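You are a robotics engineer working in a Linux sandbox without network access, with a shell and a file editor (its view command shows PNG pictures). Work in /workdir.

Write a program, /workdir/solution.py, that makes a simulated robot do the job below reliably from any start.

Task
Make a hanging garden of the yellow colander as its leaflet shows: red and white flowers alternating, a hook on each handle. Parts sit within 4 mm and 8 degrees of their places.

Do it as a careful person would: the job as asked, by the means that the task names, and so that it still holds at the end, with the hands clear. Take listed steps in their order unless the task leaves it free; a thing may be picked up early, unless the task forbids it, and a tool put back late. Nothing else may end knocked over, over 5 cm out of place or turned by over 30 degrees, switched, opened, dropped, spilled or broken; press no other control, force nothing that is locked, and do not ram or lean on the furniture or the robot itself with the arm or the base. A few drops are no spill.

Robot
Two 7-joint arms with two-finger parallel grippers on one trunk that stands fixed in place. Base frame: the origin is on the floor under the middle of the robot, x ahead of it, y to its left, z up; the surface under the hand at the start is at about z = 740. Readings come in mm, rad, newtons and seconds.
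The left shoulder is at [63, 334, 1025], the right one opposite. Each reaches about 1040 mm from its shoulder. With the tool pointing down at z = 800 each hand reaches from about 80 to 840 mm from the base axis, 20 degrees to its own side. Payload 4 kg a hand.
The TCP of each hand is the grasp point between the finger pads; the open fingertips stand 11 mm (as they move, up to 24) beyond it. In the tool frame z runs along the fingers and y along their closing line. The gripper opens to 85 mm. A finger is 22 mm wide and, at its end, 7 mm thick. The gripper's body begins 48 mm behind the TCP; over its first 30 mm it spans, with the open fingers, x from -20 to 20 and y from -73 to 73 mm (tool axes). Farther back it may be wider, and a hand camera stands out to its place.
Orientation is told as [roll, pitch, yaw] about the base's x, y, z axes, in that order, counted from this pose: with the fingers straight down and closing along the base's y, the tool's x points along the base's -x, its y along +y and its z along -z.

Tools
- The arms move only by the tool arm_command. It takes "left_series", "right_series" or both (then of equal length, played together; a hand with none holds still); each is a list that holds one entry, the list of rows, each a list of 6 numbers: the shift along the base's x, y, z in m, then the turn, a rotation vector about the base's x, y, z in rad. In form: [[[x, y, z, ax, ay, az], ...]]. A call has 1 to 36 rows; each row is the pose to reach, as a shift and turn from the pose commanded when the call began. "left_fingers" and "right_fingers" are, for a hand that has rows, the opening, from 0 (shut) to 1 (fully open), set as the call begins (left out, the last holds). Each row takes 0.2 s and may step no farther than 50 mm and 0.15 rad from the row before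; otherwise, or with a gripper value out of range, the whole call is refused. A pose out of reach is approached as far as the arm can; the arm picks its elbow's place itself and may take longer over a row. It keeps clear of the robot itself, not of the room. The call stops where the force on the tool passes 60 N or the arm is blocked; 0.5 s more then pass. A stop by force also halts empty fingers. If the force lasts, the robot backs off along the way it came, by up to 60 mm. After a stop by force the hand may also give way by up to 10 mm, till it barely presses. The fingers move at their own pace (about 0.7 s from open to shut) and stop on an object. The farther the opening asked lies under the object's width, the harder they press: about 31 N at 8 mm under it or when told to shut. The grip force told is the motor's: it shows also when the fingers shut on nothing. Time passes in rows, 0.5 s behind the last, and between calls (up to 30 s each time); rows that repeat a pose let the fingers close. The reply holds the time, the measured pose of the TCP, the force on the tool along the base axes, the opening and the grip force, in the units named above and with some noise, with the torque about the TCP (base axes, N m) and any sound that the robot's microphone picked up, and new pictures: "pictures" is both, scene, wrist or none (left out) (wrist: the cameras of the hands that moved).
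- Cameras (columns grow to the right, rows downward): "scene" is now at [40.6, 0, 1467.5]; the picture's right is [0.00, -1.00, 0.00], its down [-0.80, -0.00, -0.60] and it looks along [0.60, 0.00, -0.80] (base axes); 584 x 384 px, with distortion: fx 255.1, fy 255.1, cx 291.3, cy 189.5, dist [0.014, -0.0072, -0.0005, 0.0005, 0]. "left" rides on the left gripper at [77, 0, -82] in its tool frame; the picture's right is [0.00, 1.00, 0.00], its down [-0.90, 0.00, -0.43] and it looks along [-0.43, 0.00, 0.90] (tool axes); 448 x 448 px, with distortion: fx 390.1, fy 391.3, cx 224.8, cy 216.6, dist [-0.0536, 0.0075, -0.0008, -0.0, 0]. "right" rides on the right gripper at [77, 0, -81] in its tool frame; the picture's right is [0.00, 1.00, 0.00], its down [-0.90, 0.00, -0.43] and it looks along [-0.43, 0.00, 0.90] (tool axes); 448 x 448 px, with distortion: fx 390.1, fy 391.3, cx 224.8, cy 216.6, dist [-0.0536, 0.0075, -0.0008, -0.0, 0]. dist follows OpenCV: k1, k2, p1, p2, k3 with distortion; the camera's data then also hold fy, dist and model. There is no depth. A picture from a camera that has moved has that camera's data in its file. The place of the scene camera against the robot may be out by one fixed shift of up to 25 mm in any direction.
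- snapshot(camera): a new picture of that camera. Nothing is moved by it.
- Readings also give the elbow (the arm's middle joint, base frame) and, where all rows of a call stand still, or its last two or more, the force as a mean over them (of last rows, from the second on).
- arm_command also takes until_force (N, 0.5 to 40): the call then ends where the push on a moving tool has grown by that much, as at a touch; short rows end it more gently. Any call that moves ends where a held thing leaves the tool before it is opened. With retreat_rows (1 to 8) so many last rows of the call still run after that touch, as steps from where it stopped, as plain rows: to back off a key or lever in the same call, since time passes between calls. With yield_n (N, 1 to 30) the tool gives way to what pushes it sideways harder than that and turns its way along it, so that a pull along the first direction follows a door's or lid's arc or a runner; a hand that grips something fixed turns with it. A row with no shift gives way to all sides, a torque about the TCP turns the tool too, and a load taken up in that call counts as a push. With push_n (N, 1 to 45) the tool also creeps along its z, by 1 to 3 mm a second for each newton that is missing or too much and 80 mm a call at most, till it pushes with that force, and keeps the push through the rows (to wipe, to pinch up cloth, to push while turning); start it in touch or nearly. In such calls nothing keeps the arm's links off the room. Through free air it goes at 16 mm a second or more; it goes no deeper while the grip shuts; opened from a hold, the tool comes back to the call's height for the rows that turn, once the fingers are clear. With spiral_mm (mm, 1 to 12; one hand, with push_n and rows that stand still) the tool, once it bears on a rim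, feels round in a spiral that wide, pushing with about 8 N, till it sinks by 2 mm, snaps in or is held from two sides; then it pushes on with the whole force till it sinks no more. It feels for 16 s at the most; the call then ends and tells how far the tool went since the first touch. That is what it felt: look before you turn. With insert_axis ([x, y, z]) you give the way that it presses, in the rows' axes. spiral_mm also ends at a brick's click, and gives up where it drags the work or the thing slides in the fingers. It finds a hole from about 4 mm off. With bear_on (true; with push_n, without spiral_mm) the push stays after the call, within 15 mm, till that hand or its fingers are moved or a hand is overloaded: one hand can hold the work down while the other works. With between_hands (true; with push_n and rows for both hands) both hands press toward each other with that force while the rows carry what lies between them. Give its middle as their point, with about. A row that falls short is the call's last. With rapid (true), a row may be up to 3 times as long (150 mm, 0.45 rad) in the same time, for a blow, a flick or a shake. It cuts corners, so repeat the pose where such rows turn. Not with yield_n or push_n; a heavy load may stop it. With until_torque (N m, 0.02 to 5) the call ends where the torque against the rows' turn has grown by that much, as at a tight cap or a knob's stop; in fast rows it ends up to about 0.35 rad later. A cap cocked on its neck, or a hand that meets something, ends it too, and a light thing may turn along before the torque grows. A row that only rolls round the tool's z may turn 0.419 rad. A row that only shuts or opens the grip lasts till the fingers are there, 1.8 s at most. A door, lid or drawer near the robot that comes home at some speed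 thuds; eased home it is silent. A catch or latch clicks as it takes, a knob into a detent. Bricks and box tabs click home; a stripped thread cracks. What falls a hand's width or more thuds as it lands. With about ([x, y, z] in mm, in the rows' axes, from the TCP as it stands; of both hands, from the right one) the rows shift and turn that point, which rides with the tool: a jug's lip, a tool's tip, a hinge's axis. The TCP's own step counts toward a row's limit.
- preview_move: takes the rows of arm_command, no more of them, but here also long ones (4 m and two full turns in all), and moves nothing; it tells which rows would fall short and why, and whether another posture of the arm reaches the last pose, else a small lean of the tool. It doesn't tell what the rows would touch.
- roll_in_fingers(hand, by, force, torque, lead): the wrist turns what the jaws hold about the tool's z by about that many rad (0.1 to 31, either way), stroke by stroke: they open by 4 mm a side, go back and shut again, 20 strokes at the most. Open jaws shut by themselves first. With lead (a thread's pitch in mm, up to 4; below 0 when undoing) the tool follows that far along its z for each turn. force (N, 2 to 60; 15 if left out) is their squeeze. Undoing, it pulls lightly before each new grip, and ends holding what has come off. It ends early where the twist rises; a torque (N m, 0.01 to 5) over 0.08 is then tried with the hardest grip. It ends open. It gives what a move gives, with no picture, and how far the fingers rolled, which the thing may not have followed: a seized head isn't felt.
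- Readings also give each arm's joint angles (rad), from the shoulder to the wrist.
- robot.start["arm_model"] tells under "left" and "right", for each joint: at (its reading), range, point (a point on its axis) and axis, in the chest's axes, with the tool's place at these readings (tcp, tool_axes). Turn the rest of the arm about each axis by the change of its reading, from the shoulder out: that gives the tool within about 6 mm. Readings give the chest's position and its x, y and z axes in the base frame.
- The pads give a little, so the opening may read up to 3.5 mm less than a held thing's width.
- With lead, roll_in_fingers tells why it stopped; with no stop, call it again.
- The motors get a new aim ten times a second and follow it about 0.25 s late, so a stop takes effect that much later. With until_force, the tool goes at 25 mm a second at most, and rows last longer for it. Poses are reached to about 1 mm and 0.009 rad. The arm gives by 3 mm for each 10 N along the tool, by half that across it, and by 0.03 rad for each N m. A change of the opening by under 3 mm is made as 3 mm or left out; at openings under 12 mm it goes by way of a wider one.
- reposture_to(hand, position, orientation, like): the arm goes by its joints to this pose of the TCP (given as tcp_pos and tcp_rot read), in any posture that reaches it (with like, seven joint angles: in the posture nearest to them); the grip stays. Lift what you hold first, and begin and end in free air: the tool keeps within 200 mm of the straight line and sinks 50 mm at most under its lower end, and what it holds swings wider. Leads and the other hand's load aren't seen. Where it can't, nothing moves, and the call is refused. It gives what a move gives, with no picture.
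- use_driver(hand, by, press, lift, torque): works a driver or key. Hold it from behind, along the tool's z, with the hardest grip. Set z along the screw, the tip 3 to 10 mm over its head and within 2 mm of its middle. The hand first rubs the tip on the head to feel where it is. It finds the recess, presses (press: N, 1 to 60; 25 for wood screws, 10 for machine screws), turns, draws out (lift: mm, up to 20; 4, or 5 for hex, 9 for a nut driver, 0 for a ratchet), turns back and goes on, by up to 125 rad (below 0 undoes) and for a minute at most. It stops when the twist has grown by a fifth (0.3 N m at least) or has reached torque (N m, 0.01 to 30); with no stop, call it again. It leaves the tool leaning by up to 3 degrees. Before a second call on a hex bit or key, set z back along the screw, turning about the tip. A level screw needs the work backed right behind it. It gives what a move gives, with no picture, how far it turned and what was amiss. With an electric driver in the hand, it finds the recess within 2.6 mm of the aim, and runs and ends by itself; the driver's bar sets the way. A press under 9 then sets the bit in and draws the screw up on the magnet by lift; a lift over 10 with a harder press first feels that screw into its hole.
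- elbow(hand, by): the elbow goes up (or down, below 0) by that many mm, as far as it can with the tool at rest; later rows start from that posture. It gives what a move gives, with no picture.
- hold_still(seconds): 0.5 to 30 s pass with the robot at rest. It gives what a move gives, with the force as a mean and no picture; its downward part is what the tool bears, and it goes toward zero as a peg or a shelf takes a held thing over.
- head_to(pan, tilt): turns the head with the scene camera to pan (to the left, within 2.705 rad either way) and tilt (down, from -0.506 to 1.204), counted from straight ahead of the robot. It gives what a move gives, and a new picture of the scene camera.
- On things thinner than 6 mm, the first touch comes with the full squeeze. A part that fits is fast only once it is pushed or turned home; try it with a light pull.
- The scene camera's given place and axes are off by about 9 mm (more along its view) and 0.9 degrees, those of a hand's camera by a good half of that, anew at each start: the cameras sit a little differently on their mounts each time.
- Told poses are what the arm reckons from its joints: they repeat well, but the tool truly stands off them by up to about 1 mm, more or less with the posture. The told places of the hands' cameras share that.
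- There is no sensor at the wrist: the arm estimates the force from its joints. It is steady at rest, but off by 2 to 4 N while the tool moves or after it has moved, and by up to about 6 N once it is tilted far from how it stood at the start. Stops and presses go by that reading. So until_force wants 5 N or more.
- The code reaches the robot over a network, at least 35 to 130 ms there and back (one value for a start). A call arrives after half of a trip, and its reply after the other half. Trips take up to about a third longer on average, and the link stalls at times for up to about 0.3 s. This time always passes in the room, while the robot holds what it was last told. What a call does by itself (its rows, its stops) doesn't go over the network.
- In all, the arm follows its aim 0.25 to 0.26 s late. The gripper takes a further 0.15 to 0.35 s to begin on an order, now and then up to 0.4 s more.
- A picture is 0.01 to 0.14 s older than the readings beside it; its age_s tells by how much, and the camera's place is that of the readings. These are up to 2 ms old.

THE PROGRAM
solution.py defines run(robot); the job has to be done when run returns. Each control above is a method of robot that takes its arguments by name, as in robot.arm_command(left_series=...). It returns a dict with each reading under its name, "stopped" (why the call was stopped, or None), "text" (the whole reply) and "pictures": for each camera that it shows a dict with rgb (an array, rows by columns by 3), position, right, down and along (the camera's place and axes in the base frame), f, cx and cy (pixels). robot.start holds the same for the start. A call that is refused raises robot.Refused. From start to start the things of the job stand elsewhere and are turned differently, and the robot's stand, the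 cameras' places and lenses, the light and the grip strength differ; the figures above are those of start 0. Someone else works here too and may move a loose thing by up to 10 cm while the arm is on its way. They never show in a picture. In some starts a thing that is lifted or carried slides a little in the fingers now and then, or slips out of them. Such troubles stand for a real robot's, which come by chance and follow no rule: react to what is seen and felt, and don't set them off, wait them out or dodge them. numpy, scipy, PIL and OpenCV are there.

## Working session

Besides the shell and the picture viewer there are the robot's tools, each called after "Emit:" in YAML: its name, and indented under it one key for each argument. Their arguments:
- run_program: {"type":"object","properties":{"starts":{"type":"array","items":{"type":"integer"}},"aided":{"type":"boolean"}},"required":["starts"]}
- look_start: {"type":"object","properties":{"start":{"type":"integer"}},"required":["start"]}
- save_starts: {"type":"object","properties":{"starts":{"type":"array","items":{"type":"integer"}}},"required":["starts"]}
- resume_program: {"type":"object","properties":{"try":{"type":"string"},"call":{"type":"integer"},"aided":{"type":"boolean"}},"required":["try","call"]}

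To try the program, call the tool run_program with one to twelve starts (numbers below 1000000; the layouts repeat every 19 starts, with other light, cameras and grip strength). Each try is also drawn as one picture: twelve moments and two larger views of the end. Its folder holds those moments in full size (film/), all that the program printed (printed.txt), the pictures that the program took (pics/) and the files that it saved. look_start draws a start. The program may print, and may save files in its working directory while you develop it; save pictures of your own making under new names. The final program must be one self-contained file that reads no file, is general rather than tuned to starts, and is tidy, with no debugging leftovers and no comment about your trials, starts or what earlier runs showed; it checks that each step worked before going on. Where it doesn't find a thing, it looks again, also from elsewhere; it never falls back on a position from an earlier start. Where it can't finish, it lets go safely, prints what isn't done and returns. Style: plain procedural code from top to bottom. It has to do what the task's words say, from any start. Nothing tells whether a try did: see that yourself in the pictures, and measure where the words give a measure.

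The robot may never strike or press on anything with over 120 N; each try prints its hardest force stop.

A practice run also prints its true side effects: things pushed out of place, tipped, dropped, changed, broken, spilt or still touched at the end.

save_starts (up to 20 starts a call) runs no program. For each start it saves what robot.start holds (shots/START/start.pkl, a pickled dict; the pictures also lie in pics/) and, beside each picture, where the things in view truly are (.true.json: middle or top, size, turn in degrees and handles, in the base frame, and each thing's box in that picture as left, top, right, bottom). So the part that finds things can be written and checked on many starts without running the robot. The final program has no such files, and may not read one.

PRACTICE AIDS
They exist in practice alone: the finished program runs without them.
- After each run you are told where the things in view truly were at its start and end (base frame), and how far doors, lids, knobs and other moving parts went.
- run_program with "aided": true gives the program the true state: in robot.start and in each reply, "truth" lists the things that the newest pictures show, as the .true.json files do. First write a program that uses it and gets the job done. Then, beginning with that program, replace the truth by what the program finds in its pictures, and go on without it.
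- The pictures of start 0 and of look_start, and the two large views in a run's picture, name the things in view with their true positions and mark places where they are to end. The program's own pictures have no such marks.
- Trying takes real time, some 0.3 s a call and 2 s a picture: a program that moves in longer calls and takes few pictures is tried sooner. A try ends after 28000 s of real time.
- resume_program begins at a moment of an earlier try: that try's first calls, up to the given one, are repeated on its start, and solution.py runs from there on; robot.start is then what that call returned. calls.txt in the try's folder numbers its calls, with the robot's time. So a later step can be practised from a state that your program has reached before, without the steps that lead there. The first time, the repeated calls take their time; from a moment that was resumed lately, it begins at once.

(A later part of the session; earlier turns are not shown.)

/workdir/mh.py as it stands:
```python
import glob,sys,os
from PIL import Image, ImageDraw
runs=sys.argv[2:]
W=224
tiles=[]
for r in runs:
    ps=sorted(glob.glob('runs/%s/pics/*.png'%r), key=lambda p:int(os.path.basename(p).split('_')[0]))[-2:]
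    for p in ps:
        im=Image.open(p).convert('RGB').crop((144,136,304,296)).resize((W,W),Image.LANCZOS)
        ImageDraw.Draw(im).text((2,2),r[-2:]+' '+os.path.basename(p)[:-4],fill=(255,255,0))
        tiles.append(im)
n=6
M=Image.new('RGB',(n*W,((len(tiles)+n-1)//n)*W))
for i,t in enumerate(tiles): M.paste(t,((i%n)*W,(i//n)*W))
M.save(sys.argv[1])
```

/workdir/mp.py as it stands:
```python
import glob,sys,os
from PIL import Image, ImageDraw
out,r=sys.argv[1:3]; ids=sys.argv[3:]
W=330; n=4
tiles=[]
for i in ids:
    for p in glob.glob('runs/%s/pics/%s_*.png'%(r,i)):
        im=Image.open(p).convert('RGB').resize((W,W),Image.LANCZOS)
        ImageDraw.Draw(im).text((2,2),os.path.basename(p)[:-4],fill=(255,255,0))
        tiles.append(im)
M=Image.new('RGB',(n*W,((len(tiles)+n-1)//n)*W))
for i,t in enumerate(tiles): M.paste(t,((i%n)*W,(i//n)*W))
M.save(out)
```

Emit:
run_program:
  starts: [87,88,89,90,91,92,93,94,114,116,117,118]

```text
start 87: the program ran to its end; ended at 1087 s after 662 calls; force stops 0; side effects: none; picture: runs/061_start87/film.png
truly, at the start (base frame, mm): yellow colander middle [474.0, 114.0, 805.0], turned 175.0 degrees; blue cup stopper middle [759.0, 601.0, 756.0], turned 86.0 degrees; cork pot disc middle [479.0, 401.0, 751.0], turned -12.0 degrees; clay watering cup middle [761.0, 430.0, 780.0], turned -130.0 degrees; round drain pad middle [689.0, 318.0, 750.0], turned 138.0 degrees; white flower plug middle [837.0, -352.0, 788.0], turned 145.0 degrees; red flower plug middle [480.0, -493.0, 788.0], turned -23.0 degrees; little clay pot middle [428.0, -321.0, 767.0], turned 98.0 degrees; white flower plug middle [723.0, -294.0, 788.0], turned 68.0 degrees; little clay pot middle [544.0, -97.0, 767.0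], turned -67.0 degrees; red flower plug middle [588.0, -449.0, 788.0], turned -2.0 degrees; little clay pot middle [374.0, -73.0, 767.0], turned -28.0 degrees; large steel hook middle [696.0, -123.0, 770.0], turned -82.0 degrees; little clay pot middle [566.0, -354.0, 767.0], turned 106.0 degrees; red flower plug middle [533.0, -255.0, 788.0], turned -66.0 degrees; little clay pot middle [811.0, -246.0, 767.0], turned -128.0 degrees
truly, at the end (base frame, mm): yellow colander middle [474.0, 114.0, 805.0], turned 175.0 degrees; blue cup stopper middle [474.0, 113.0, 911.0], turned 40.0 degrees; cork pot disc middle [474.0, 113.0, 875.0], turned -65.0 degrees; clay watering cup middle [474.0, 113.0, 864.0], turned -174.0 degrees; white flower plug middle [544.0, 147.0, 882.0], turned -146.0 degrees; red flower plug middle [537.0, 69.0, 882.0], turned 117.0 degrees; little clay pot middle [410.0, 157.0, 857.0], turned 78.0 degrees; white flower plug middle [411.0, 156.0, 882.0], turned 49.0 degrees; little clay pot middle [544.0, 147.0, 857.0], turned -16.0 degrees; red flower plug middle [404.0, 80.0, 882.0], turned 40.0 degrees; little clay pot middle [480.0, 190.0, 857.0], turned -37.0 degrees; large steel hook middle [338.0, 125.0, 845.0], turned 174.0 degrees; little clay pot middle [404.0, 80.0, 857.0], turned 175.0 degrees; red flower plug middle [480.0, 191.0, 882.0], turned 55.0 degrees; little clay pot middle [468.0, 35.0, 857.0], turned -58.0 degrees; little clay pot middle [538.0, 69.0, 857.0], turned 142.0 degrees
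The hanging garden is finished.

start 88: the program ran to its end; ended at 1110 s after 661 calls; force stops 0; side effects: none; picture: runs/061_start88/film.png
truly, at the start (base frame, mm): yellow colander middle [544.0, -34.0, 805.0], turned -90.0 degrees; blue cup stopper middle [754.0, 173.0, 756.0], turned 9.0 degrees; cork pot disc middle [432.0, 281.0, 751.0], turned 174.0 degrees; clay watering cup middle [735.0, 409.0, 780.0], turned 178.0 degrees; round drain pad middle [753.0, 290.0, 750.0], turned -14.0 degrees; white flower plug middle [889.0, -385.0, 788.0], turned 39.0 degrees; red flower plug middle [393.0, -401.0, 788.0], turned -24.0 degrees; little clay pot middle [370.0, -549.0, 767.0], turned -58.0 degrees; white flower plug middle [482.0, -505.0, 788.0], turned 152.0 degrees; little clay pot middle [668.0, -483.0, 767.0], turned 143.0 degrees; red flower plug middle [718.0, -186.0, 788.0], turned 77.0 degrees; little clay pot middle [455.0, -294.0, 767.0], turned -134.0 degrees; large steel hook middle [759.0, -409.0, 770.0], turned -92.0 degrees; little clay pot middle [651.0, -302.0, 767.0], turned -91.0 degrees; red flower plug middle [680.0, -619.0, 788.0], turned 52.0 degrees; little clay pot middle [486.0, -613.0, 767.0], turned 175.0 degrees
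truly, at the end (base frame, mm): yellow colander middle [544.0, -34.0, 805.0], turned -90.0 degrees; blue cup stopper middle [547.0, -33.0, 911.0], turned 30.0 degrees; cork pot disc middle [545.0, -33.0, 875.0], turned 149.0 degrees; clay watering cup middle [546.0, -33.0, 864.0], turned 127.0 degrees; white flower plug middle [468.0, -33.0, 882.0], turned 27.0 degrees; red flower plug middle [507.0, -100.0, 882.0], turned 15.0 degrees; little clay pot middle [508.0, 35.0, 857.0], turned -69.0 degrees; white flower plug middle [586.0, 34.0, 882.0], turned -169.0 degrees; little clay pot middle [623.0, -34.0, 857.0], turned 132.0 degrees; red flower plug middle [623.0, -35.0, 882.0], turned 27.0 degrees; little clay pot middle [584.0, -102.0, 857.0], turned -35.0 degrees; large steel hook middle [546.0, 102.0, 845.0], turned 90.0 degrees; little clay pot middle [585.0, 33.0, 857.0], turned -32.0 degrees; red flower plug middle [508.0, 34.0, 882.0], turned 42.0 degrees; little clay pot middle [468.0, -33.0, 857.0], turned -126.0 degrees; little clay pot middle [506.0, -99.0, 857.0], turned -43.0 degrees
The hanging garden is finished.

start 89: the program ran to its end; ended at 1105 s after 671 calls; force stops 0; side effects: none; picture: runs/061_start89/film.png
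truly, at the start (base frame, mm): yellow colander middle [588.0, -22.0, 805.0], turned -77.0 degrees; blue cup stopper middle [843.0, 270.0, 756.0], turned -118.0 degrees; cork pot disc middle [557.0, 298.0, 751.0], turned 89.0 degrees; clay watering cup middle [743.0, 300.0, 780.0], turned -100.0 degrees; round drain pad middle [784.0, 440.0, 750.0], turned -36.0 degrees; white flower plug middle [782.0, -516.0, 788.0], turned -173.0 degrees; red flower plug middle [847.0, -342.0, 788.0], turned 18.0 degrees; little clay pot middle [522.0, -541.0, 767.0], turned 171.0 degrees; white flower plug middle [416.0, -455.0, 788.0], turned 146.0 degrees; little clay pot middle [560.0, -292.0, 767.0], turned -91.0 degrees; red flower plug middle [521.0, -411.0, 788.0], turned -25.0 degrees; little clay pot middle [395.0, -338.0, 767.0], turned -99.0 degrees; large steel hook middle [762.0, -318.0, 770.0], turned -90.0 degrees; little clay pot middle [703.0, -234.0, 767.0], turned 174.0 degrees; red flower plug middle [630.0, -373.0, 788.0], turned -88.0 degrees; little clay pot middle [601.0, -527.0, 767.0], turned -90.0 degrees
truly, at the end (base frame, mm): yellow colander middle [588.0, -22.0, 805.0], turned -77.0 degrees; blue cup stopper middle [590.0, -22.0, 911.0], turned -129.0 degrees; cork pot disc middle [589.0, -22.0, 875.0], turned 43.0 degrees; clay watering cup middle [589.0, -22.0, 864.0], turned -130.0 degrees; white flower plug middle [642.0, -79.0, 882.0], turned -85.0 degrees; red flower plug middle [536.0, 32.0, 882.0], turned -14.0 degrees; little clay pot middle [536.0, 33.0, 857.0], turned 161.0 degrees; white flower plug middle [611.0, 52.0, 882.0], turned -85.0 degrees; little clay pot middle [641.0, -80.0, 857.0], turned -150.0 degrees; red flower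 plug middle [665.0, -4.0, 882.0], turned 45.0 degrees; little clay pot middle [568.0, -97.0, 857.0], turned -38.0 degrees; large steel hook middle [619.0, -154.0, 845.0], turned -77.0 degrees; little clay pot middle [611.0, 51.0, 857.0], turned -106.0 degrees; red flower plug middle [568.0, -97.0, 882.0], turned -28.0 degrees; little clay pot middle [664.0, -4.0, 857.0], turned -51.0 degrees; little clay pot middle [515.0, -41.0, 857.0], turned -8.0 degrees
The hanging garden is finished.

start 90: the program ran to its end; ended at 1178 s after 716 calls; force stops 0; side effects: none; picture: runs/061_start90/film.png
truly, at the start (base frame, mm): yellow colander middle [547.0, 21.0, 805.0], turned 157.0 degrees; blue cup stopper middle [746.0, 313.0, 756.0], turned 39.0 degrees; cork pot disc middle [450.0, 348.0, 751.0], turned 105.0 degrees; clay watering cup middle [717.0, 398.0, 780.0], turned 44.0 degrees; round drain pad middle [920.0, 374.0, 750.0], turned -57.0 degrees; white flower plug middle [585.0, -509.0, 788.0], turned -178.0 degrees; red flower plug middle [502.0, -313.0, 788.0], turned -80.0 degrees; little clay pot middle [397.0, -322.0, 767.0], turned 147.0 degrees; white flower plug middle [636.0, -296.0, 788.0], turned -141.0 degrees; little clay pot middle [830.0, -476.0, 767.0], turned -12.0 degrees; red flower plug middle [924.0, -330.0, 788.0], turned -39.0 degrees; little clay pot middle [493.0, -197.0, 767.0], turned -102.0 degrees; large steel hook middle [769.0, -281.0, 770.0], turned -96.0 degrees; little clay pot middle [684.0, -214.0, 767.0], turned -88.0 degrees; red flower plug middle [494.0, -462.0, 788.0], turned 28.0 degrees; little clay pot middle [383.0, -427.0, 767.0], turned -97.0 degrees
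truly, at the end (base frame, mm): yellow colander middle [543.0, 23.0, 805.0], turned 157.0 degrees; blue cup stopper middle [544.0, 21.0, 911.0], turned 10.0 degrees; cork pot disc middle [543.0, 22.0, 875.0], turned 96.0 degrees; clay watering cup middle [544.0, 22.0, 864.0], turned 6.0 degrees; white flower plug middle [621.0, 31.0, 882.0], turned -110.0 degrees; red flower plug middle [573.0, 94.0, 882.0], turned 33.0 degrees; little clay pot middle [589.0, -39.0, 857.0], turned -105.0 degrees; white flower plug middle [513.0, -49.0, 882.0], turned -89.0 degrees; little clay pot middle [620.0, 32.0, 857.0], turned 9.0 degrees; red flower plug middle [467.0, 13.0, 882.0], turned -31.0 degrees; little clay pot middle [574.0, 94.0, 857.0], turned -44.0 degrees; large steel hook middle [417.0, 76.0, 845.0], turned 157.0 degrees; little clay pot middle [512.0, -49.0, 857.0], turned -58.0 degrees; red flower plug middle [589.0, -40.0, 882.0], turned 156.0 degrees; little clay pot middle [498.0, 84.0, 857.0], turned -117.0 degrees; little clay pot middle [468.0, 14.0, 857.0], turned -129.0 degrees
The hanging garden is finished.

start 91: the program ran to its end; ended at 1804 s after 1009 calls; force stops 0; side effects: none; picture: runs/061_start91/film.png
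truly, at the start (base frame, mm): yellow colander middle [528.0, -10.0, 805.0], turned -178.0 degrees; blue cup stopper middle [647.0, 284.0, 756.0], turned -152.0 degrees; cork pot disc middle [432.0, 315.0, 751.0], turned 65.0 degrees; clay watering cup middle [740.0, 301.0, 780.0], turned -18.0 degrees; round drain pad middle [771.0, 441.0, 750.0], turned 166.0 degrees; white flower plug middle [849.0, -383.0, 788.0], turned -64.0 degrees; red flower plug middle [391.0, -256.0, 788.0], turned -177.0 degrees; little clay pot middle [546.0, -338.0, 767.0], turned -111.0 degrees; white flower plug middle [306.0, -242.0, 788.0], turned -157.0 degrees; little clay pot middle [552.0, -192.0, 767.0], turned -67.0 degrees; red flower plug middle [601.0, -520.0, 788.0], turned -28.0 degrees; little clay pot middle [631.0, -384.0, 767.0], turned -1.0 degrees; large steel hook middle [783.0, -319.0, 770.0], turned -93.0 degrees; little clay pot middle [542.0, -422.0, 767.0], turned 86.0 degrees; red flower plug middle [650.0, -248.0, 788.0], turned -145.0 degrees; little clay pot middle [313.0, -440.0, 767.0], turned -116.0 degrees
truly, at the end (base frame, mm): yellow colander middle [526.0, -12.0, 805.0], turned -179.0 degrees; blue cup stopper middle [528.0, -11.0, 911.0], turned 137.0 degrees; cork pot disc middle [526.0, -10.0, 875.0], turned 1.0 degrees; clay watering cup middle [526.0, -11.0, 864.0], turned -89.0 degrees; white flower plug middle [525.0, 69.0, 882.0], turned 55.0 degrees; red flower plug middle [528.0, -87.0, 882.0], turned -56.0 degrees; little clay pot middle [459.0, 27.0, 857.0], turned -119.0 degrees; white flower plug middle [460.0, -50.0, 882.0], turned 121.0 degrees; little clay pot middle [461.0, -50.0, 857.0], turned -154.0 degrees; red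 flower plug middle [593.0, 31.0, 882.0], turned 18.0 degrees; little clay pot middle [524.0, 68.0, 857.0], turned 117.0 degrees; large steel hook middle [390.0, -15.0, 845.0], turned -178.0 degrees; little clay pot middle [594.0, -48.0, 857.0], turned 86.0 degrees; red flower plug middle [459.0, 27.0, 882.0], turned -136.0 degrees; little clay pot middle [527.0, -87.0, 857.0], turned -17.0 degrees; little clay pot middle [593.0, 31.0, 857.0], turned -1.0 degrees
The hanging garden is finished.

start 92: the program ran to its end; ended at 1487 s after 865 calls; force stops 0; side effects: none; picture: runs/061_start92/film.png
truly, at the start (base frame, mm): yellow colander middle [506.0, 252.0, 805.0], turned -8.0 degrees; blue cup stopper middle [720.0, 427.0, 756.0], turned -107.0 degrees; cork pot disc middle [546.0, 545.0, 751.0], turned 89.0 degrees; clay watering cup middle [717.0, 258.0, 780.0], turned 64.0 degrees; round drain pad middle [714.0, 350.0, 750.0], turned 95.0 degrees; white flower plug middle [639.0, -340.0, 788.0], turned 14.0 degrees; red flower plug middle [582.0, -97.0, 788.0], turned 0.0 degrees; little clay pot middle [511.0, -178.0, 767.0], turned -139.0 degrees; white flower plug middle [744.0, -388.0, 788.0], turned -175.0 degrees; little clay pot middle [550.0, 6.0, 767.0], turned -78.0 degrees; red flower plug middle [736.0, -193.0, 788.0], turned 103.0 degrees; little clay pot middle [709.0, -51.0, 767.0], turned -110.0 degrees; large steel hook middle [831.0, -120.0, 770.0], turned -66.0 degrees; little clay pot middle [619.0, -171.0, 767.0], turned 168.0 degrees; red flower plug middle [439.0, -62.0, 788.0], turned -140.0 degrees; little clay pot middle [700.0, 33.0, 767.0], turned 80.0 degrees
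truly, at the end (base frame, mm): yellow colander middle [506.0, 252.0, 805.0], turned -8.0 degrees; blue cup stopper middle [508.0, 252.0, 911.0], turned -128.0 degrees; cork pot disc middle [507.0, 252.0, 875.0], turned 52.0 degrees; clay watering cup middle [507.0, 252.0, 864.0], turned 64.0 degrees; white flower plug middle [579.0, 281.0, 882.0], turned 84.0 degrees; red flower plug middle [568.0, 205.0, 882.0], turned 72.0 degrees; little clay pot middle [436.0, 222.0, 857.0], turned -130.0 degrees; white flower plug middle [446.0, 298.0, 882.0], turned -155.0 degrees; little clay pot middle [578.0, 282.0, 857.0], turned -49.0 degrees; red flower plug middle [517.0, 328.0, 882.0], turned 133.0 degrees; little clay pot middle [568.0, 205.0, 857.0], turned -139.0 degrees; large steel hook middle [370.0, 271.0, 845.0], turned 171.0 degrees; little clay pot middle [497.0, 175.0, 857.0], turned -163.0 degrees; red flower plug middle [437.0, 222.0, 882.0], turned -140.0 degrees; little clay pot middle [445.0, 299.0, 857.0], turned 80.0 degrees; little clay pot middle [517.0, 328.0, 857.0], turned 63.0 degrees
The hanging garden is finished.

start 93: the program ran to its end; ended at 1138 s after 691 calls; force stops 0; side effects: none; picture: runs/061_start93/film.png
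truly, at the start (base frame, mm): yellow colander middle [439.0, -29.0, 805.0], turned 178.0 degrees; blue cup stopper middle [697.0, 15.0, 756.0], turned -13.0 degrees; cork pot disc middle [514.0, 320.0, 751.0], turned 124.0 degrees; clay watering cup middle [815.0, 321.0, 780.0], turned 21.0 degrees; round drain pad middle [824.0, 414.0, 750.0], turned 39.0 degrees; white flower plug middle [833.0, -498.0, 788.0], turned 7.0 degrees; red flower plug middle [403.0, -467.0, 788.0], turned -116.0 degrees; little clay pot middle [551.0, -230.0, 767.0], turned -66.0 degrees; white flower plug middle [479.0, -538.0, 788.0], turned 170.0 degrees; little clay pot middle [561.0, -421.0, 767.0], turned -22.0 degrees; red flower plug middle [646.0, -445.0, 788.0], turned -155.0 degrees; little clay pot middle [451.0, -223.0, 767.0], turned -2.0 degrees; large steel hook middle [763.0, -307.0, 770.0], turned -101.0 degrees; little clay pot middle [888.0, -334.0, 767.0], turned -33.0 degrees; red flower plug middle [432.0, -363.0, 788.0], turned -68.0 degrees; little clay pot middle [644.0, -84.0, 767.0], turned -71.0 degrees
truly, at the end (base frame, mm): yellow colander middle [439.0, -29.0, 805.0], turned 178.0 degrees; blue cup stopper middle [440.0, -28.0, 911.0], turned -4.0 degrees; cork pot disc middle [440.0, -28.0, 875.0], turned 58.0 degrees; clay watering cup middle [440.0, -29.0, 864.0], turned -129.0 degrees; white flower plug middle [508.0, 9.0, 882.0], turned 86.0 degrees; red flower plug middle [505.0, -69.0, 882.0], turned 33.0 degrees; little clay pot middle [441.0, 49.0, 857.0], turned 34.0 degrees; white flower plug middle [375.0, 11.0, 882.0], turned 178.0 degrees; little clay pot middle [508.0, 8.0, 857.0], turned 18.0 degrees; red flower plug middle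 [442.0, 49.0, 882.0], turned -14.0 degrees; little clay pot middle [375.0, 12.0, 857.0], turned -64.0 degrees; little clay pot middle [437.0, -105.0, 857.0], turned 16.0 degrees; red flower plug middle [372.0, -66.0, 882.0], turned -28.0 degrees; little clay pot middle [372.0, -65.0, 857.0], turned -131.0 degrees; little clay pot middle [505.0, -69.0, 857.0], turned 117.0 degrees; white flower plug middle [438.0, -105.0, 882.0], turned 37.0 degrees
The hanging garden is finished.

start 94: the program ran to its end; ended at 1065 s after 670 calls; force stops 0; side effects: none; picture: runs/061_start94/film.png
truly, at the start (base frame, mm): yellow colander middle [625.0, -26.0, 805.0], turned -174.0 degrees; blue cup stopper middle [733.0, 375.0, 756.0], turned 166.0 degrees; cork pot disc middle [487.0, 265.0, 751.0], turned 77.0 degrees; clay watering cup middle [749.0, 156.0, 780.0], turned -90.0 degrees; round drain pad middle [821.0, 301.0, 750.0], turned 97.0 degrees; white flower plug middle [702.0, -532.0, 788.0], turned -118.0 degrees; red flower plug middle [856.0, -491.0, 788.0], turned 120.0 degrees; little clay pot middle [435.0, -353.0, 767.0], turned -30.0 degrees; white flower plug middle [359.0, -445.0, 788.0], turned 12.0 degrees; little clay pot middle [630.0, -306.0, 767.0], turned -84.0 degrees; red flower plug middle [591.0, -542.0, 788.0], turned 141.0 degrees; little clay pot middle [639.0, -445.0, 767.0], turned -173.0 degrees; large steel hook middle [744.0, -274.0, 770.0], turned -85.0 degrees; little clay pot middle [658.0, -212.0, 767.0], turned -96.0 degrees; red flower plug middle [859.0, -392.0, 788.0], turned 117.0 degrees; little clay pot middle [408.0, -236.0, 767.0], turned 44.0 degrees
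truly, at the end (base frame, mm): yellow colander middle [625.0, -26.0, 805.0], turned -174.0 degrees; blue cup stopper middle [627.0, -26.0, 911.0], turned 137.0 degrees; cork pot disc middle [626.0, -25.0, 875.0], turned 66.0 degrees; clay watering cup middle [627.0, -25.0, 864.0], turned -101.0 degrees; white flower plug middle [619.0, 51.0, 882.0], turned -128.0 degrees; red flower plug middle [556.0, 5.0, 882.0], turned 121.0 degrees; little clay pot middle [619.0, 51.0, 857.0], turned 79.0 degrees; white flower plug middle [565.0, -71.0, 882.0], turned 122.0 degrees; little clay pot middle [689.0, 20.0, 857.0], turned -54.0 degrees; red flower plug middle [690.0, 19.0, 882.0], turned 153.0 degrees; little clay pot middle [556.0, 6.0, 857.0], turned 168.0 degrees; large steel hook middle [490.0, -41.0, 845.0], turned -173.0 degrees; little clay pot middle [565.0, -71.0, 857.0], turned -86.0 degrees; red flower plug middle [636.0, -103.0, 882.0], turned -152.0 degrees; little clay pot middle [635.0, -103.0, 857.0], turned 104.0 degrees; little clay pot middle [697.0, -57.0, 857.0], turned 125.0 degrees
The hanging garden is finished.

start 114: the program ran to its end; ended at 564 s after 343 calls; force stops 0; side effects: none; picture: runs/061_start114/film.png
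truly, at the start (base frame, mm): yellow colander middle [560.0, 18.0, 805.0], turned -88.0 degrees; blue cup stopper middle [830.0, 306.0, 756.0], turned 171.0 degrees; cork pot disc middle [450.0, 331.0, 751.0], turned 163.0 degrees; clay watering cup middle [900.0, 300.0, 780.0], turned 84.0 degrees; round drain pad middle [749.0, 377.0, 750.0], turned -85.0 degrees; white flower plug middle [686.0, -425.0, 788.0], turned -122.0 degrees; red flower plug middle [356.0, -323.0, 788.0], turned -10.0 degrees; little clay pot middle [471.0, -536.0, 767.0], turned -153.0 degrees; white flower plug middle [493.0, -325.0, 788.0], turned -171.0 degrees; little clay pot middle [586.0, -457.0, 767.0], turned 166.0 degrees; red flower plug middle [524.0, -229.0, 788.0], turned -61.0 degrees; little clay pot middle [601.0, -273.0, 767.0], turned -90.0 degrees; large steel hook middle [748.0, -278.0, 770.0], turned -72.0 degrees; little clay pot middle [628.0, -188.0, 767.0], turned 120.0 degrees; red flower plug middle [747.0, -12.0, 788.0], turned 85.0 degrees; little clay pot middle [574.0, -369.0, 767.0], turned 85.0 degrees
truly, at the end (base frame, mm): yellow colander middle [559.0, 18.0, 805.0], turned -88.0 degrees; blue cup stopper middle [830.0, 306.0, 756.0], turned 171.0 degrees; cork pot disc middle [560.0, 19.0, 875.0], turned 153.0 degrees; clay watering cup middle [559.0, 18.0, 864.0], turned 54.0 degrees; white flower plug middle [686.0, -425.0, 788.0], turned -122.0 degrees; red flower plug middle [356.0, -323.0, 788.0], turned -10.0 degrees; little clay pot middle [595.0, 89.0, 857.0], turned -58.0 degrees; white flower plug middle [493.0, -325.0, 788.0], turned -171.0 degrees; little clay pot middle [518.0, 84.0, 857.0], turned 156.0 degrees; red flower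 plug middle [524.0, -229.0, 788.0], turned -61.0 degrees; little clay pot middle [484.0, 16.0, 857.0], turned -85.0 degrees; large steel hook middle [748.0, -278.0, 770.0], turned -72.0 degrees; little clay pot middle [528.0, -120.0, 763.0], turned -49.0 degrees; red flower plug middle [747.0, -12.0, 788.0], turned 85.0 degrees; little clay pot middle [600.0, -45.0, 857.0], turned -166.0 degrees; little clay pot middle [638.0, 22.0, 857.0], turned 61.0 degrees
Stopped: a pot lies out of reach
Not in place: 1 pot, 3 red, 3 white, 1 stopper, 2 hook

start 116: the program ran to its end; ended at 1096 s after 656 calls; force stops 0; side effects: none; picture: runs/061_start116/film.png
truly, at the start (base frame, mm): yellow colander middle [566.0, 83.0, 805.0], turned 4.0 degrees; blue cup stopper middle [671.0, 316.0, 756.0], turned -89.0 degrees; cork pot disc middle [499.0, 370.0, 751.0], turned 2.0 degrees; clay watering cup middle [888.0, 319.0, 780.0], turned -108.0 degrees; round drain pad middle [827.0, 526.0, 750.0], turned -179.0 degrees; white flower plug middle [654.0, -339.0, 788.0], turned 137.0 degrees; red flower plug middle [548.0, -366.0, 788.0], turned -162.0 degrees; little clay pot middle [600.0, -166.0, 767.0], turned -17.0 degrees; white flower plug middle [353.0, -61.0, 788.0], turned -79.0 degrees; little clay pot middle [345.0, -216.0, 767.0], turned -48.0 degrees; red flower plug middle [820.0, -426.0, 788.0], turned -103.0 degrees; little clay pot middle [451.0, -268.0, 767.0], turned -153.0 degrees; large steel hook middle [731.0, -251.0, 770.0], turned -81.0 degrees; little clay pot middle [699.0, -151.0, 767.0], turned -114.0 degrees; red flower plug middle [594.0, -257.0, 788.0], turned 113.0 degrees; little clay pot middle [847.0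, -266.0, 767.0], turned 129.0 degrees
truly, at the end (base frame, mm): yellow colander middle [566.0, 83.0, 805.0], turned 5.0 degrees; blue cup stopper middle [565.0, 85.0, 911.0], turned -118.0 degrees; cork pot disc middle [566.0, 84.0, 875.0], turned -56.0 degrees; clay watering cup middle [566.0, 84.0, 864.0], turned -88.0 degrees; white flower plug middle [560.0, 161.0, 882.0], turned 105.0 degrees; red flower plug middle [571.0, 9.0, 882.0], turned -83.0 degrees; little clay pot middle [571.0, 8.0, 857.0], turned 13.0 degrees; white flower plug middle [502.0, 42.0, 882.0], turned -88.0 degrees; little clay pot middle [502.0, 41.0, 857.0], turned -108.0 degrees; red flower plug middle [497.0, 117.0, 882.0], turned -104.0 degrees; little clay pot middle [560.0, 161.0, 857.0], turned -79.0 degrees; large steel hook middle [430.0, 72.0, 845.0], turned -176.0 degrees; little clay pot middle [629.0, 128.0, 857.0], turned -44.0 degrees; red flower plug middle [629.0, 128.0, 882.0], turned -175.0 degrees; little clay pot middle [636.0, 50.0, 857.0], turned 89.0 degrees; little clay pot middle [496.0, 117.0, 857.0], turned -48.0 degrees
The hanging garden is finished.

start 117: the program ran to its end; ended at 1241 s after 755 calls; force stops 0; side effects: none; picture: runs/061_start117/film.png
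truly, at the start (base frame, mm): yellow colander middle [584.0, 60.0, 805.0], turned -90.0 degrees; blue cup stopper middle [747.0, 543.0, 756.0], turned 10.0 degrees; cork pot disc middle [495.0, 392.0, 751.0], turned -92.0 degrees; clay watering cup middle [753.0, 194.0, 780.0], turned -154.0 degrees; round drain pad middle [758.0, 391.0, 750.0], turned 127.0 degrees; white flower plug middle [412.0, -71.0, 788.0], turned -26.0 degrees; red flower plug middle [836.0, -376.0, 788.0], turned -171.0 degrees; little clay pot middle [565.0, -260.0, 767.0], turned -111.0 degrees; white flower plug middle [524.0, -347.0, 788.0], turned -3.0 degrees; little clay pot middle [891.0, -234.0, 767.0], turned 70.0 degrees; red flower plug middle [681.0, -148.0, 788.0], turned 117.0 degrees; little clay pot middle [327.0, 18.0, 767.0], turned 76.0 degrees; large steel hook middle [766.0, -207.0, 770.0], turned -98.0 degrees; little clay pot middle [646.0, -473.0, 767.0], turned -149.0 degrees; red flower plug middle [794.0, -479.0, 788.0], turned 99.0 degrees; little clay pot middle [679.0, -223.0, 767.0], turned -89.0 degrees
truly, at the end (base frame, mm): yellow colander middle [584.0, 60.0, 805.0], turned -90.0 degrees; blue cup stopper middle [583.0, 58.0, 911.0], turned -41.0 degrees; cork pot disc middle [584.0, 60.0, 875.0], turned -150.0 degrees; clay watering cup middle [584.0, 59.0, 864.0], turned 176.0 degrees; white flower plug middle [509.0, 60.0, 882.0], turned -47.0 degrees; red flower plug middle [547.0, 125.0, 882.0], turned 151.0 degrees; little clay pot middle [547.0, 126.0, 857.0], turned 156.0 degrees; white flower plug middle [624.0, 126.0, 882.0], turned 17.0 degrees; little clay pot middle [508.0, 61.0, 857.0], turned 45.0 degrees; red flower plug middle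 [546.0, -7.0, 882.0], turned 146.0 degrees; little clay pot middle [623.0, 126.0, 857.0], turned -174.0 degrees; little clay pot middle [546.0, -8.0, 857.0], turned -30.0 degrees; red flower plug middle [663.0, 60.0, 882.0], turned 166.0 degrees; little clay pot middle [622.0, -8.0, 857.0], turned -50.0 degrees; little clay pot middle [662.0, 60.0, 857.0], turned -105.0 degrees; white flower plug middle [622.0, -8.0, 882.0], turned -111.0 degrees
The hanging garden is finished.

start 118: the program ran to its end; ended at 1027 s after 659 calls; force stops 0; side effects: none; picture: runs/061_start118/film.png
truly, at the start (base frame, mm): yellow colander middle [503.0, 137.0, 805.0], turned -179.0 degrees; blue cup stopper middle [867.0, 507.0, 756.0], turned 99.0 degrees; cork pot disc middle [482.0, 464.0, 751.0], turned 138.0 degrees; clay watering cup middle [895.0, 424.0, 780.0], turned 180.0 degrees; round drain pad middle [737.0, 363.0, 750.0], turned -17.0 degrees; white flower plug middle [725.0, -354.0, 788.0], turned -50.0 degrees; red flower plug middle [557.0, -187.0, 788.0], turned -177.0 degrees; little clay pot middle [433.0, -306.0, 767.0], turned -142.0 degrees; white flower plug middle [537.0, -299.0, 788.0], turned -84.0 degrees; little clay pot middle [526.0, -416.0, 767.0], turned -167.0 degrees; red flower plug middle [676.0, -83.0, 788.0], turned -119.0 degrees; little clay pot middle [644.0, -219.0, 767.0], turned -94.0 degrees; large steel hook middle [758.0, -135.0, 770.0], turned -95.0 degrees; little clay pot middle [716.0, 44.0, 767.0], turned 17.0 degrees; red flower plug middle [872.0, -149.0, 788.0], turned 175.0 degrees; little clay pot middle [620.0, -320.0, 767.0], turned 151.0 degrees
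truly, at the end (base frame, mm): yellow colander middle [503.0, 137.0, 805.0], turned -179.0 degrees; blue cup stopper middle [504.0, 135.0, 911.0], turned 89.0 degrees; cork pot disc middle [503.0, 137.0, 875.0], turned 121.0 degrees; clay watering cup middle [503.0, 136.0, 864.0], turned -169.0 degrees; white flower plug middle [502.0, 214.0, 882.0], turned -18.0 degrees; red flower plug middle [436.0, 174.0, 882.0], turned 155.0 degrees; little clay pot middle [505.0, 59.0, 857.0], turned -63.0 degrees; white flower plug middle [571.0, 99.0, 882.0], turned 18.0 degrees; little clay pot middle [437.0, 96.0, 857.0], turned -128.0 degrees; red flower plug middle [570.0, 176.0, 882.0], turned -108.0 degrees; little clay pot middle [571.0, 100.0, 857.0], turned -145.0 degrees; large steel hook middle [366.0, 133.0, 845.0], turned -178.0 degrees; little clay pot middle [569.0, 176.0, 857.0], turned 87.0 degrees; red flower plug middle [506.0, 59.0, 882.0], turned -115.0 degrees; little clay pot middle [436.0, 174.0, 857.0], turned 131.0 degrees; little clay pot middle [501.0, 214.0, 857.0], turned -138.0 degrees
The hanging garden is finished.
```

```bash
cd /workdir && cmp solution.py final_061.py && ls runs/061_start114 && ls runs/061_start114/pics | tail -30 && tail -70 runs/061_start114/calls.txt | cut -c1-220
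```

```text
calls.txt
film
film.png
pics
printed.txt
solution.py
315_right.json
315_right.png
317_right.json
317_right.png
323_right.json
323_right.png
329_right.json
329_right.png
331_right.json
331_right.png
339_right.json
339_right.png
344_right.json
344_right.png
348_right.json
348_right.png
353_right.json
353_right.png
355_right.json
355_right.png
360_right.json
360_right.png
362_right.json
362_right.png
372_right.json
372_right.png
375_right.json
375_right.png
381_right.json
381_right.png
274 453.2 s arm_command
275 456.5 s reposture_to
276 459.1 s reposture_to
277 459.2 s snapshot
278 460.8 s arm_command
279 460.9 s snapshot
280 461.9 s arm_command
281 464.8 s arm_command
282 466.8 s arm_command
283 467.6 s arm_command
284 469.2 s arm_command
285 469.3 s snapshot
286 472.1 s arm_command
287 472.9 s arm_command
288 473.7 s arm_command
289 476.9 s reposture_to
290 478.3 s arm_command
291 478.4 s snapshot
292 482.0 s arm_command
293 482.1 s snapshot
294 483.2 s arm_command
295 484.8 s arm_command
296 486.9 s arm_command
297 487.8 s arm_command
298 489.2 s arm_command
299 490.5 s arm_command
300 490.6 s snapshot
301 492.8 s arm_command
302 493.6 s arm_command
303 494.6 s arm_command
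304 497.6 s reposture_to
305 497.7 s snapshot
306 499.6 s arm_command
307 500.4 s arm_command
308 505.1 s reposture_to
309 505.2 s snapshot
310 507.1 s arm_command
311 507.9 s arm_command
312 514.6 s reposture_to
313 514.7 s snapshot
314 517.8 s reposture_to
315 517.9 s snapshot
316 522.5 s arm_command
317 523.3 s arm_command
318 525.0 s reposture_to
319 526.2 s arm_command
320 526.3 s snapshot
321 530.0 s arm_command
322 530.0 s snapshot
323 531.1 s arm_command
324 532.7 s arm_command
325 534.7 s arm_command
326 535.5 s arm_command
327 536.9 s arm_command
328 538.5 s arm_command
329 540.1 s reposture_to
330 541.7 s reposture_to
331 541.8 s snapshot
332 543.3 s arm_command
333 544.3 s arm_command
334 544.4 s snapshot
335 545.4 s arm_command
336 548.3 s arm_command
337 550.3 s arm_command
338 551.1 s arm_command
339 552.7 s arm_command
340 552.8 s snapshot
341 559.2 s arm_command
342 561.3 s reposture_to
343 564.3 s reposture_to
```

View /workdir/runs/061_start114/film.png

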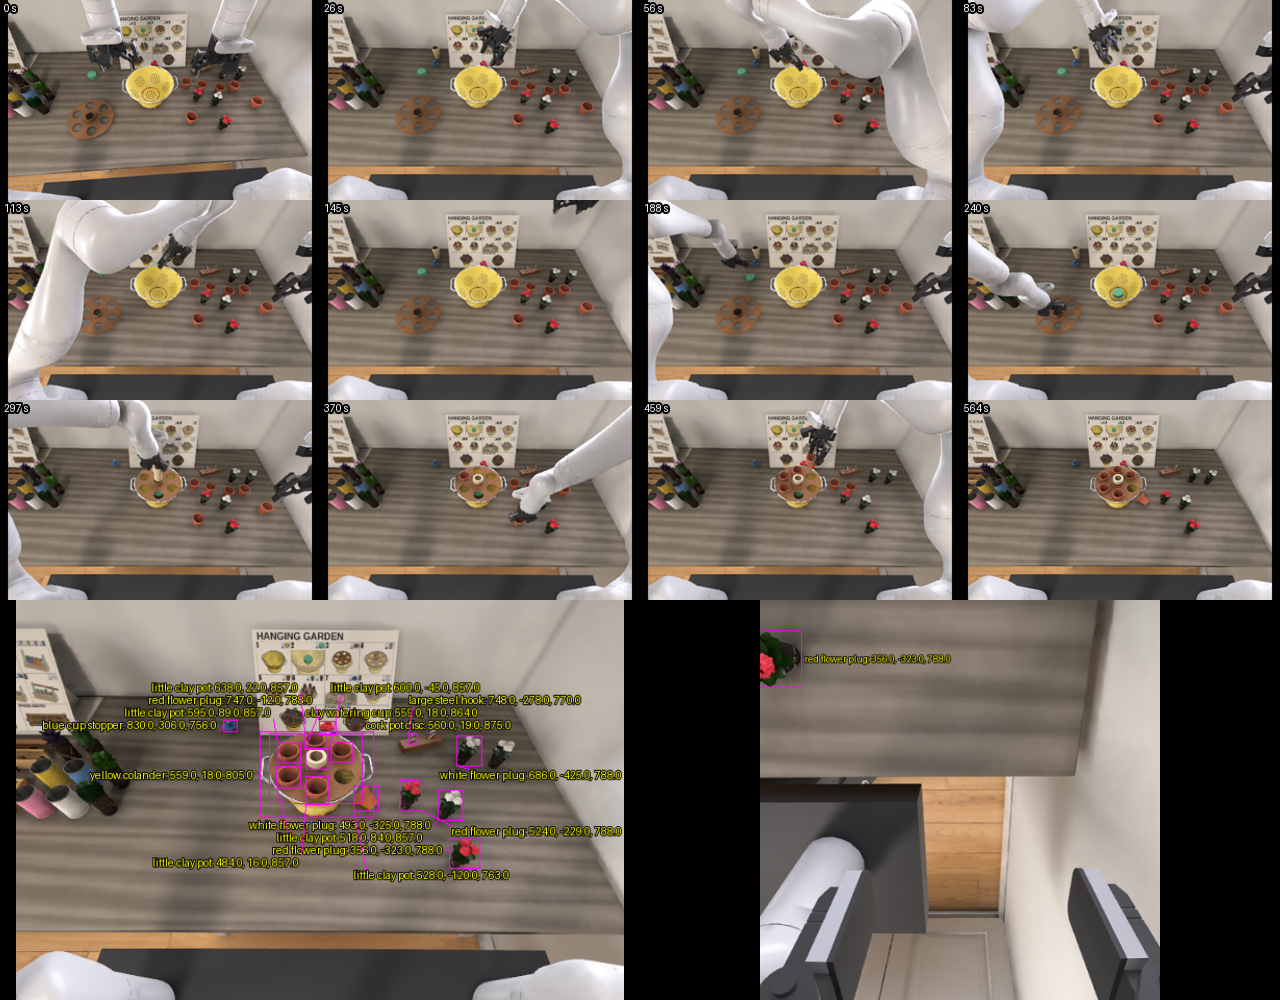

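```bash
cd /workdir && python mp.py /tmp/a.png 061_start114 331 339 344 348 353 355 360 362 372 375 381 && python mh.py /tmp/h.png 061_start87 061_start88 061_start89 061_start90 061_start91 061_start92 061_start93 061_start94 061_start116 061_start117 061_start118; sed -n 1175,1275p solution.py
```

```text
        job.load = None
    return job.load is not None


def let_go():
    """Open the fingers round the load, and lift the hand clear of it."""
    hand, shape = job.load.hand, PARTS[job.load.kind]
    job.load = None
    set_fingers(hand, max(shape.jaws[0], rig.reading[hand + "_opening"]) + (22 if shape.part in ("red", "white") else 12))
    rise(hand, tool_frame(hand)[0][2] + 80, step=20)


def lay_down(lean, slack=15):
    """Put the load on a bare place of the table, with the hand at a lean. It may touch some mm early. Returns that place."""
    load = job.load
    shape, hand = PARTS[load.kind], load.hand
    body = shape.fallen.body if shape.fallen else np.zeros((1, 3))
    height = -((load.foot + body @ load.axes.T) @ tool_axes(0, lean).T)[:, 2].min()
    wrong_way_round = bool(shape.fallen) and (tool_axes(0, lean) @ load.axes)[0, 0] < -0.7
    for attempt in range(4):
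        goal, heading = free_spot(hand, shape.radius, height, lean, 1.6 * wrong_way_round)
        if goal is None:
            break
        stopped = cross(hand, goal, heading, lean, shape.radius, 100)
        if not still_held(snapshot(hand)):
            return goal
        if not (stopped or move(hand, goal + (45 + slack) * UP, heading, lean, until_force=15)):
            move(hand, goal - (1.5 if shape.part in SOFT else 6) * UP, heading, lean, step=6, until_force=7)
        if tool_frame(hand)[0][2] < goal[2] + slack + 20 * attempt:
            let_go()
            return goal
        job.failures.append((hand, goal, heading, lean))
    raise RuntimeError("there is no room to put the %s down" % shape.part)


def pinch(hand, opening):
    """Close the fingers from an opening on, step by step, till they press lightly. False if they meet nothing."""
    for asked in np.arange(opening, 13, -3.5):
        set_fingers(hand, asked)
        if rig.reading[hand + "_gripper_force"] > 0.6:
            return True
    return False


def sweep(spot):
    """Push what lies at a spot under the bowl out into the open. Returns where to look for it then, or None if it can't."""
    untried = apart(spot, job.at) < 160 and spot[2] < rig.table + 50 and all(apart(spot, old) > 12 for old in job.swept)
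    plan = untried and plan_sweep(spot)
    if not plan:
        return None
    (hand, start, end), before = plan, backed(plan[1], 65)
    job.swept.append(spot)
    take_turn(hand)
    set_fingers(hand, 0)
    if not (cross(hand, *before) or move(hand, *before, until_force=10) or move(hand, *start, step=8, until_force=8)):
        move(hand, *end, step=8, until_force=7)
    back_off(hand, 90)
    rise(hand, rig.table + 200)
    return end[0]


def fetch(part, body, floor):
    """Bring a part that lies anyhow, given as points on it, to a bare place. Returns where to look for it then."""
    plan = plan_fetch(body, floor)
    if plan is None:
        swept_to = sweep(body.mean(0))
        if swept_to is None:
            raise RuntimeError("a %s lies out of reach" % part)
        return swept_to
    hand, (pos, *attitude), before = plan.hand, plan.pose, backed(plan.pose, 65)
    take_turn(hand)
    set_fingers(hand, plan.opening)
    if not (cross(hand, *before) or move(hand, within_reach(hand, *before), *attitude, until_force=10)):
        move(hand, pos, *attitude, step=8, until_force=8)
    arrived = np.linalg.norm(tool_frame(hand)[0] - pos) < 9
    if arrived and (pinch(hand, min(plan.width - 3, 45)) if part in SOFT else set_fingers(hand, 0) > 10):
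        tool = tool_axes(*attitude)
        job.load = SimpleNamespace(kind=part, hand=hand, foot=(body[:, 2].min() - pos[2]) * tool[2], axes=tool.T, width=14,
                                   colour=part in SOFT and between_fingers(part, snapshot(hand)))
        lift(hand, body)
        return lay_down(attitude[1], 60)
    set_fingers(hand, plan.opening)
    back_off(hand, 50)
    job.failures.append((hand, pos, *attitude))
    return pos


def measure_disc(cam):
    """Correct how the disc is turned in the fingers, by its holes."""
    pos, tool = tool_frame(job.load.hand)
    foot = pos + tool @ job.load.foot
    _, axes, score = fit_pose(cam, PARTS["disc"].outline, foot, tool @ job.load.axes, foot,
                              [shift(vector) for vector in np.eye(3)] + [twist(0.035 * UP)], 1.5)
    if score > 0.12:
        job.load.axes = tool.T @ axes


def set_in(heading, hole):
    """Carry the load to its seat, lower it till it bears and let go. False if it did not get there."""
    load = job.load
    shape, hand, sure = PARTS[load.kind], load.hand, False
```

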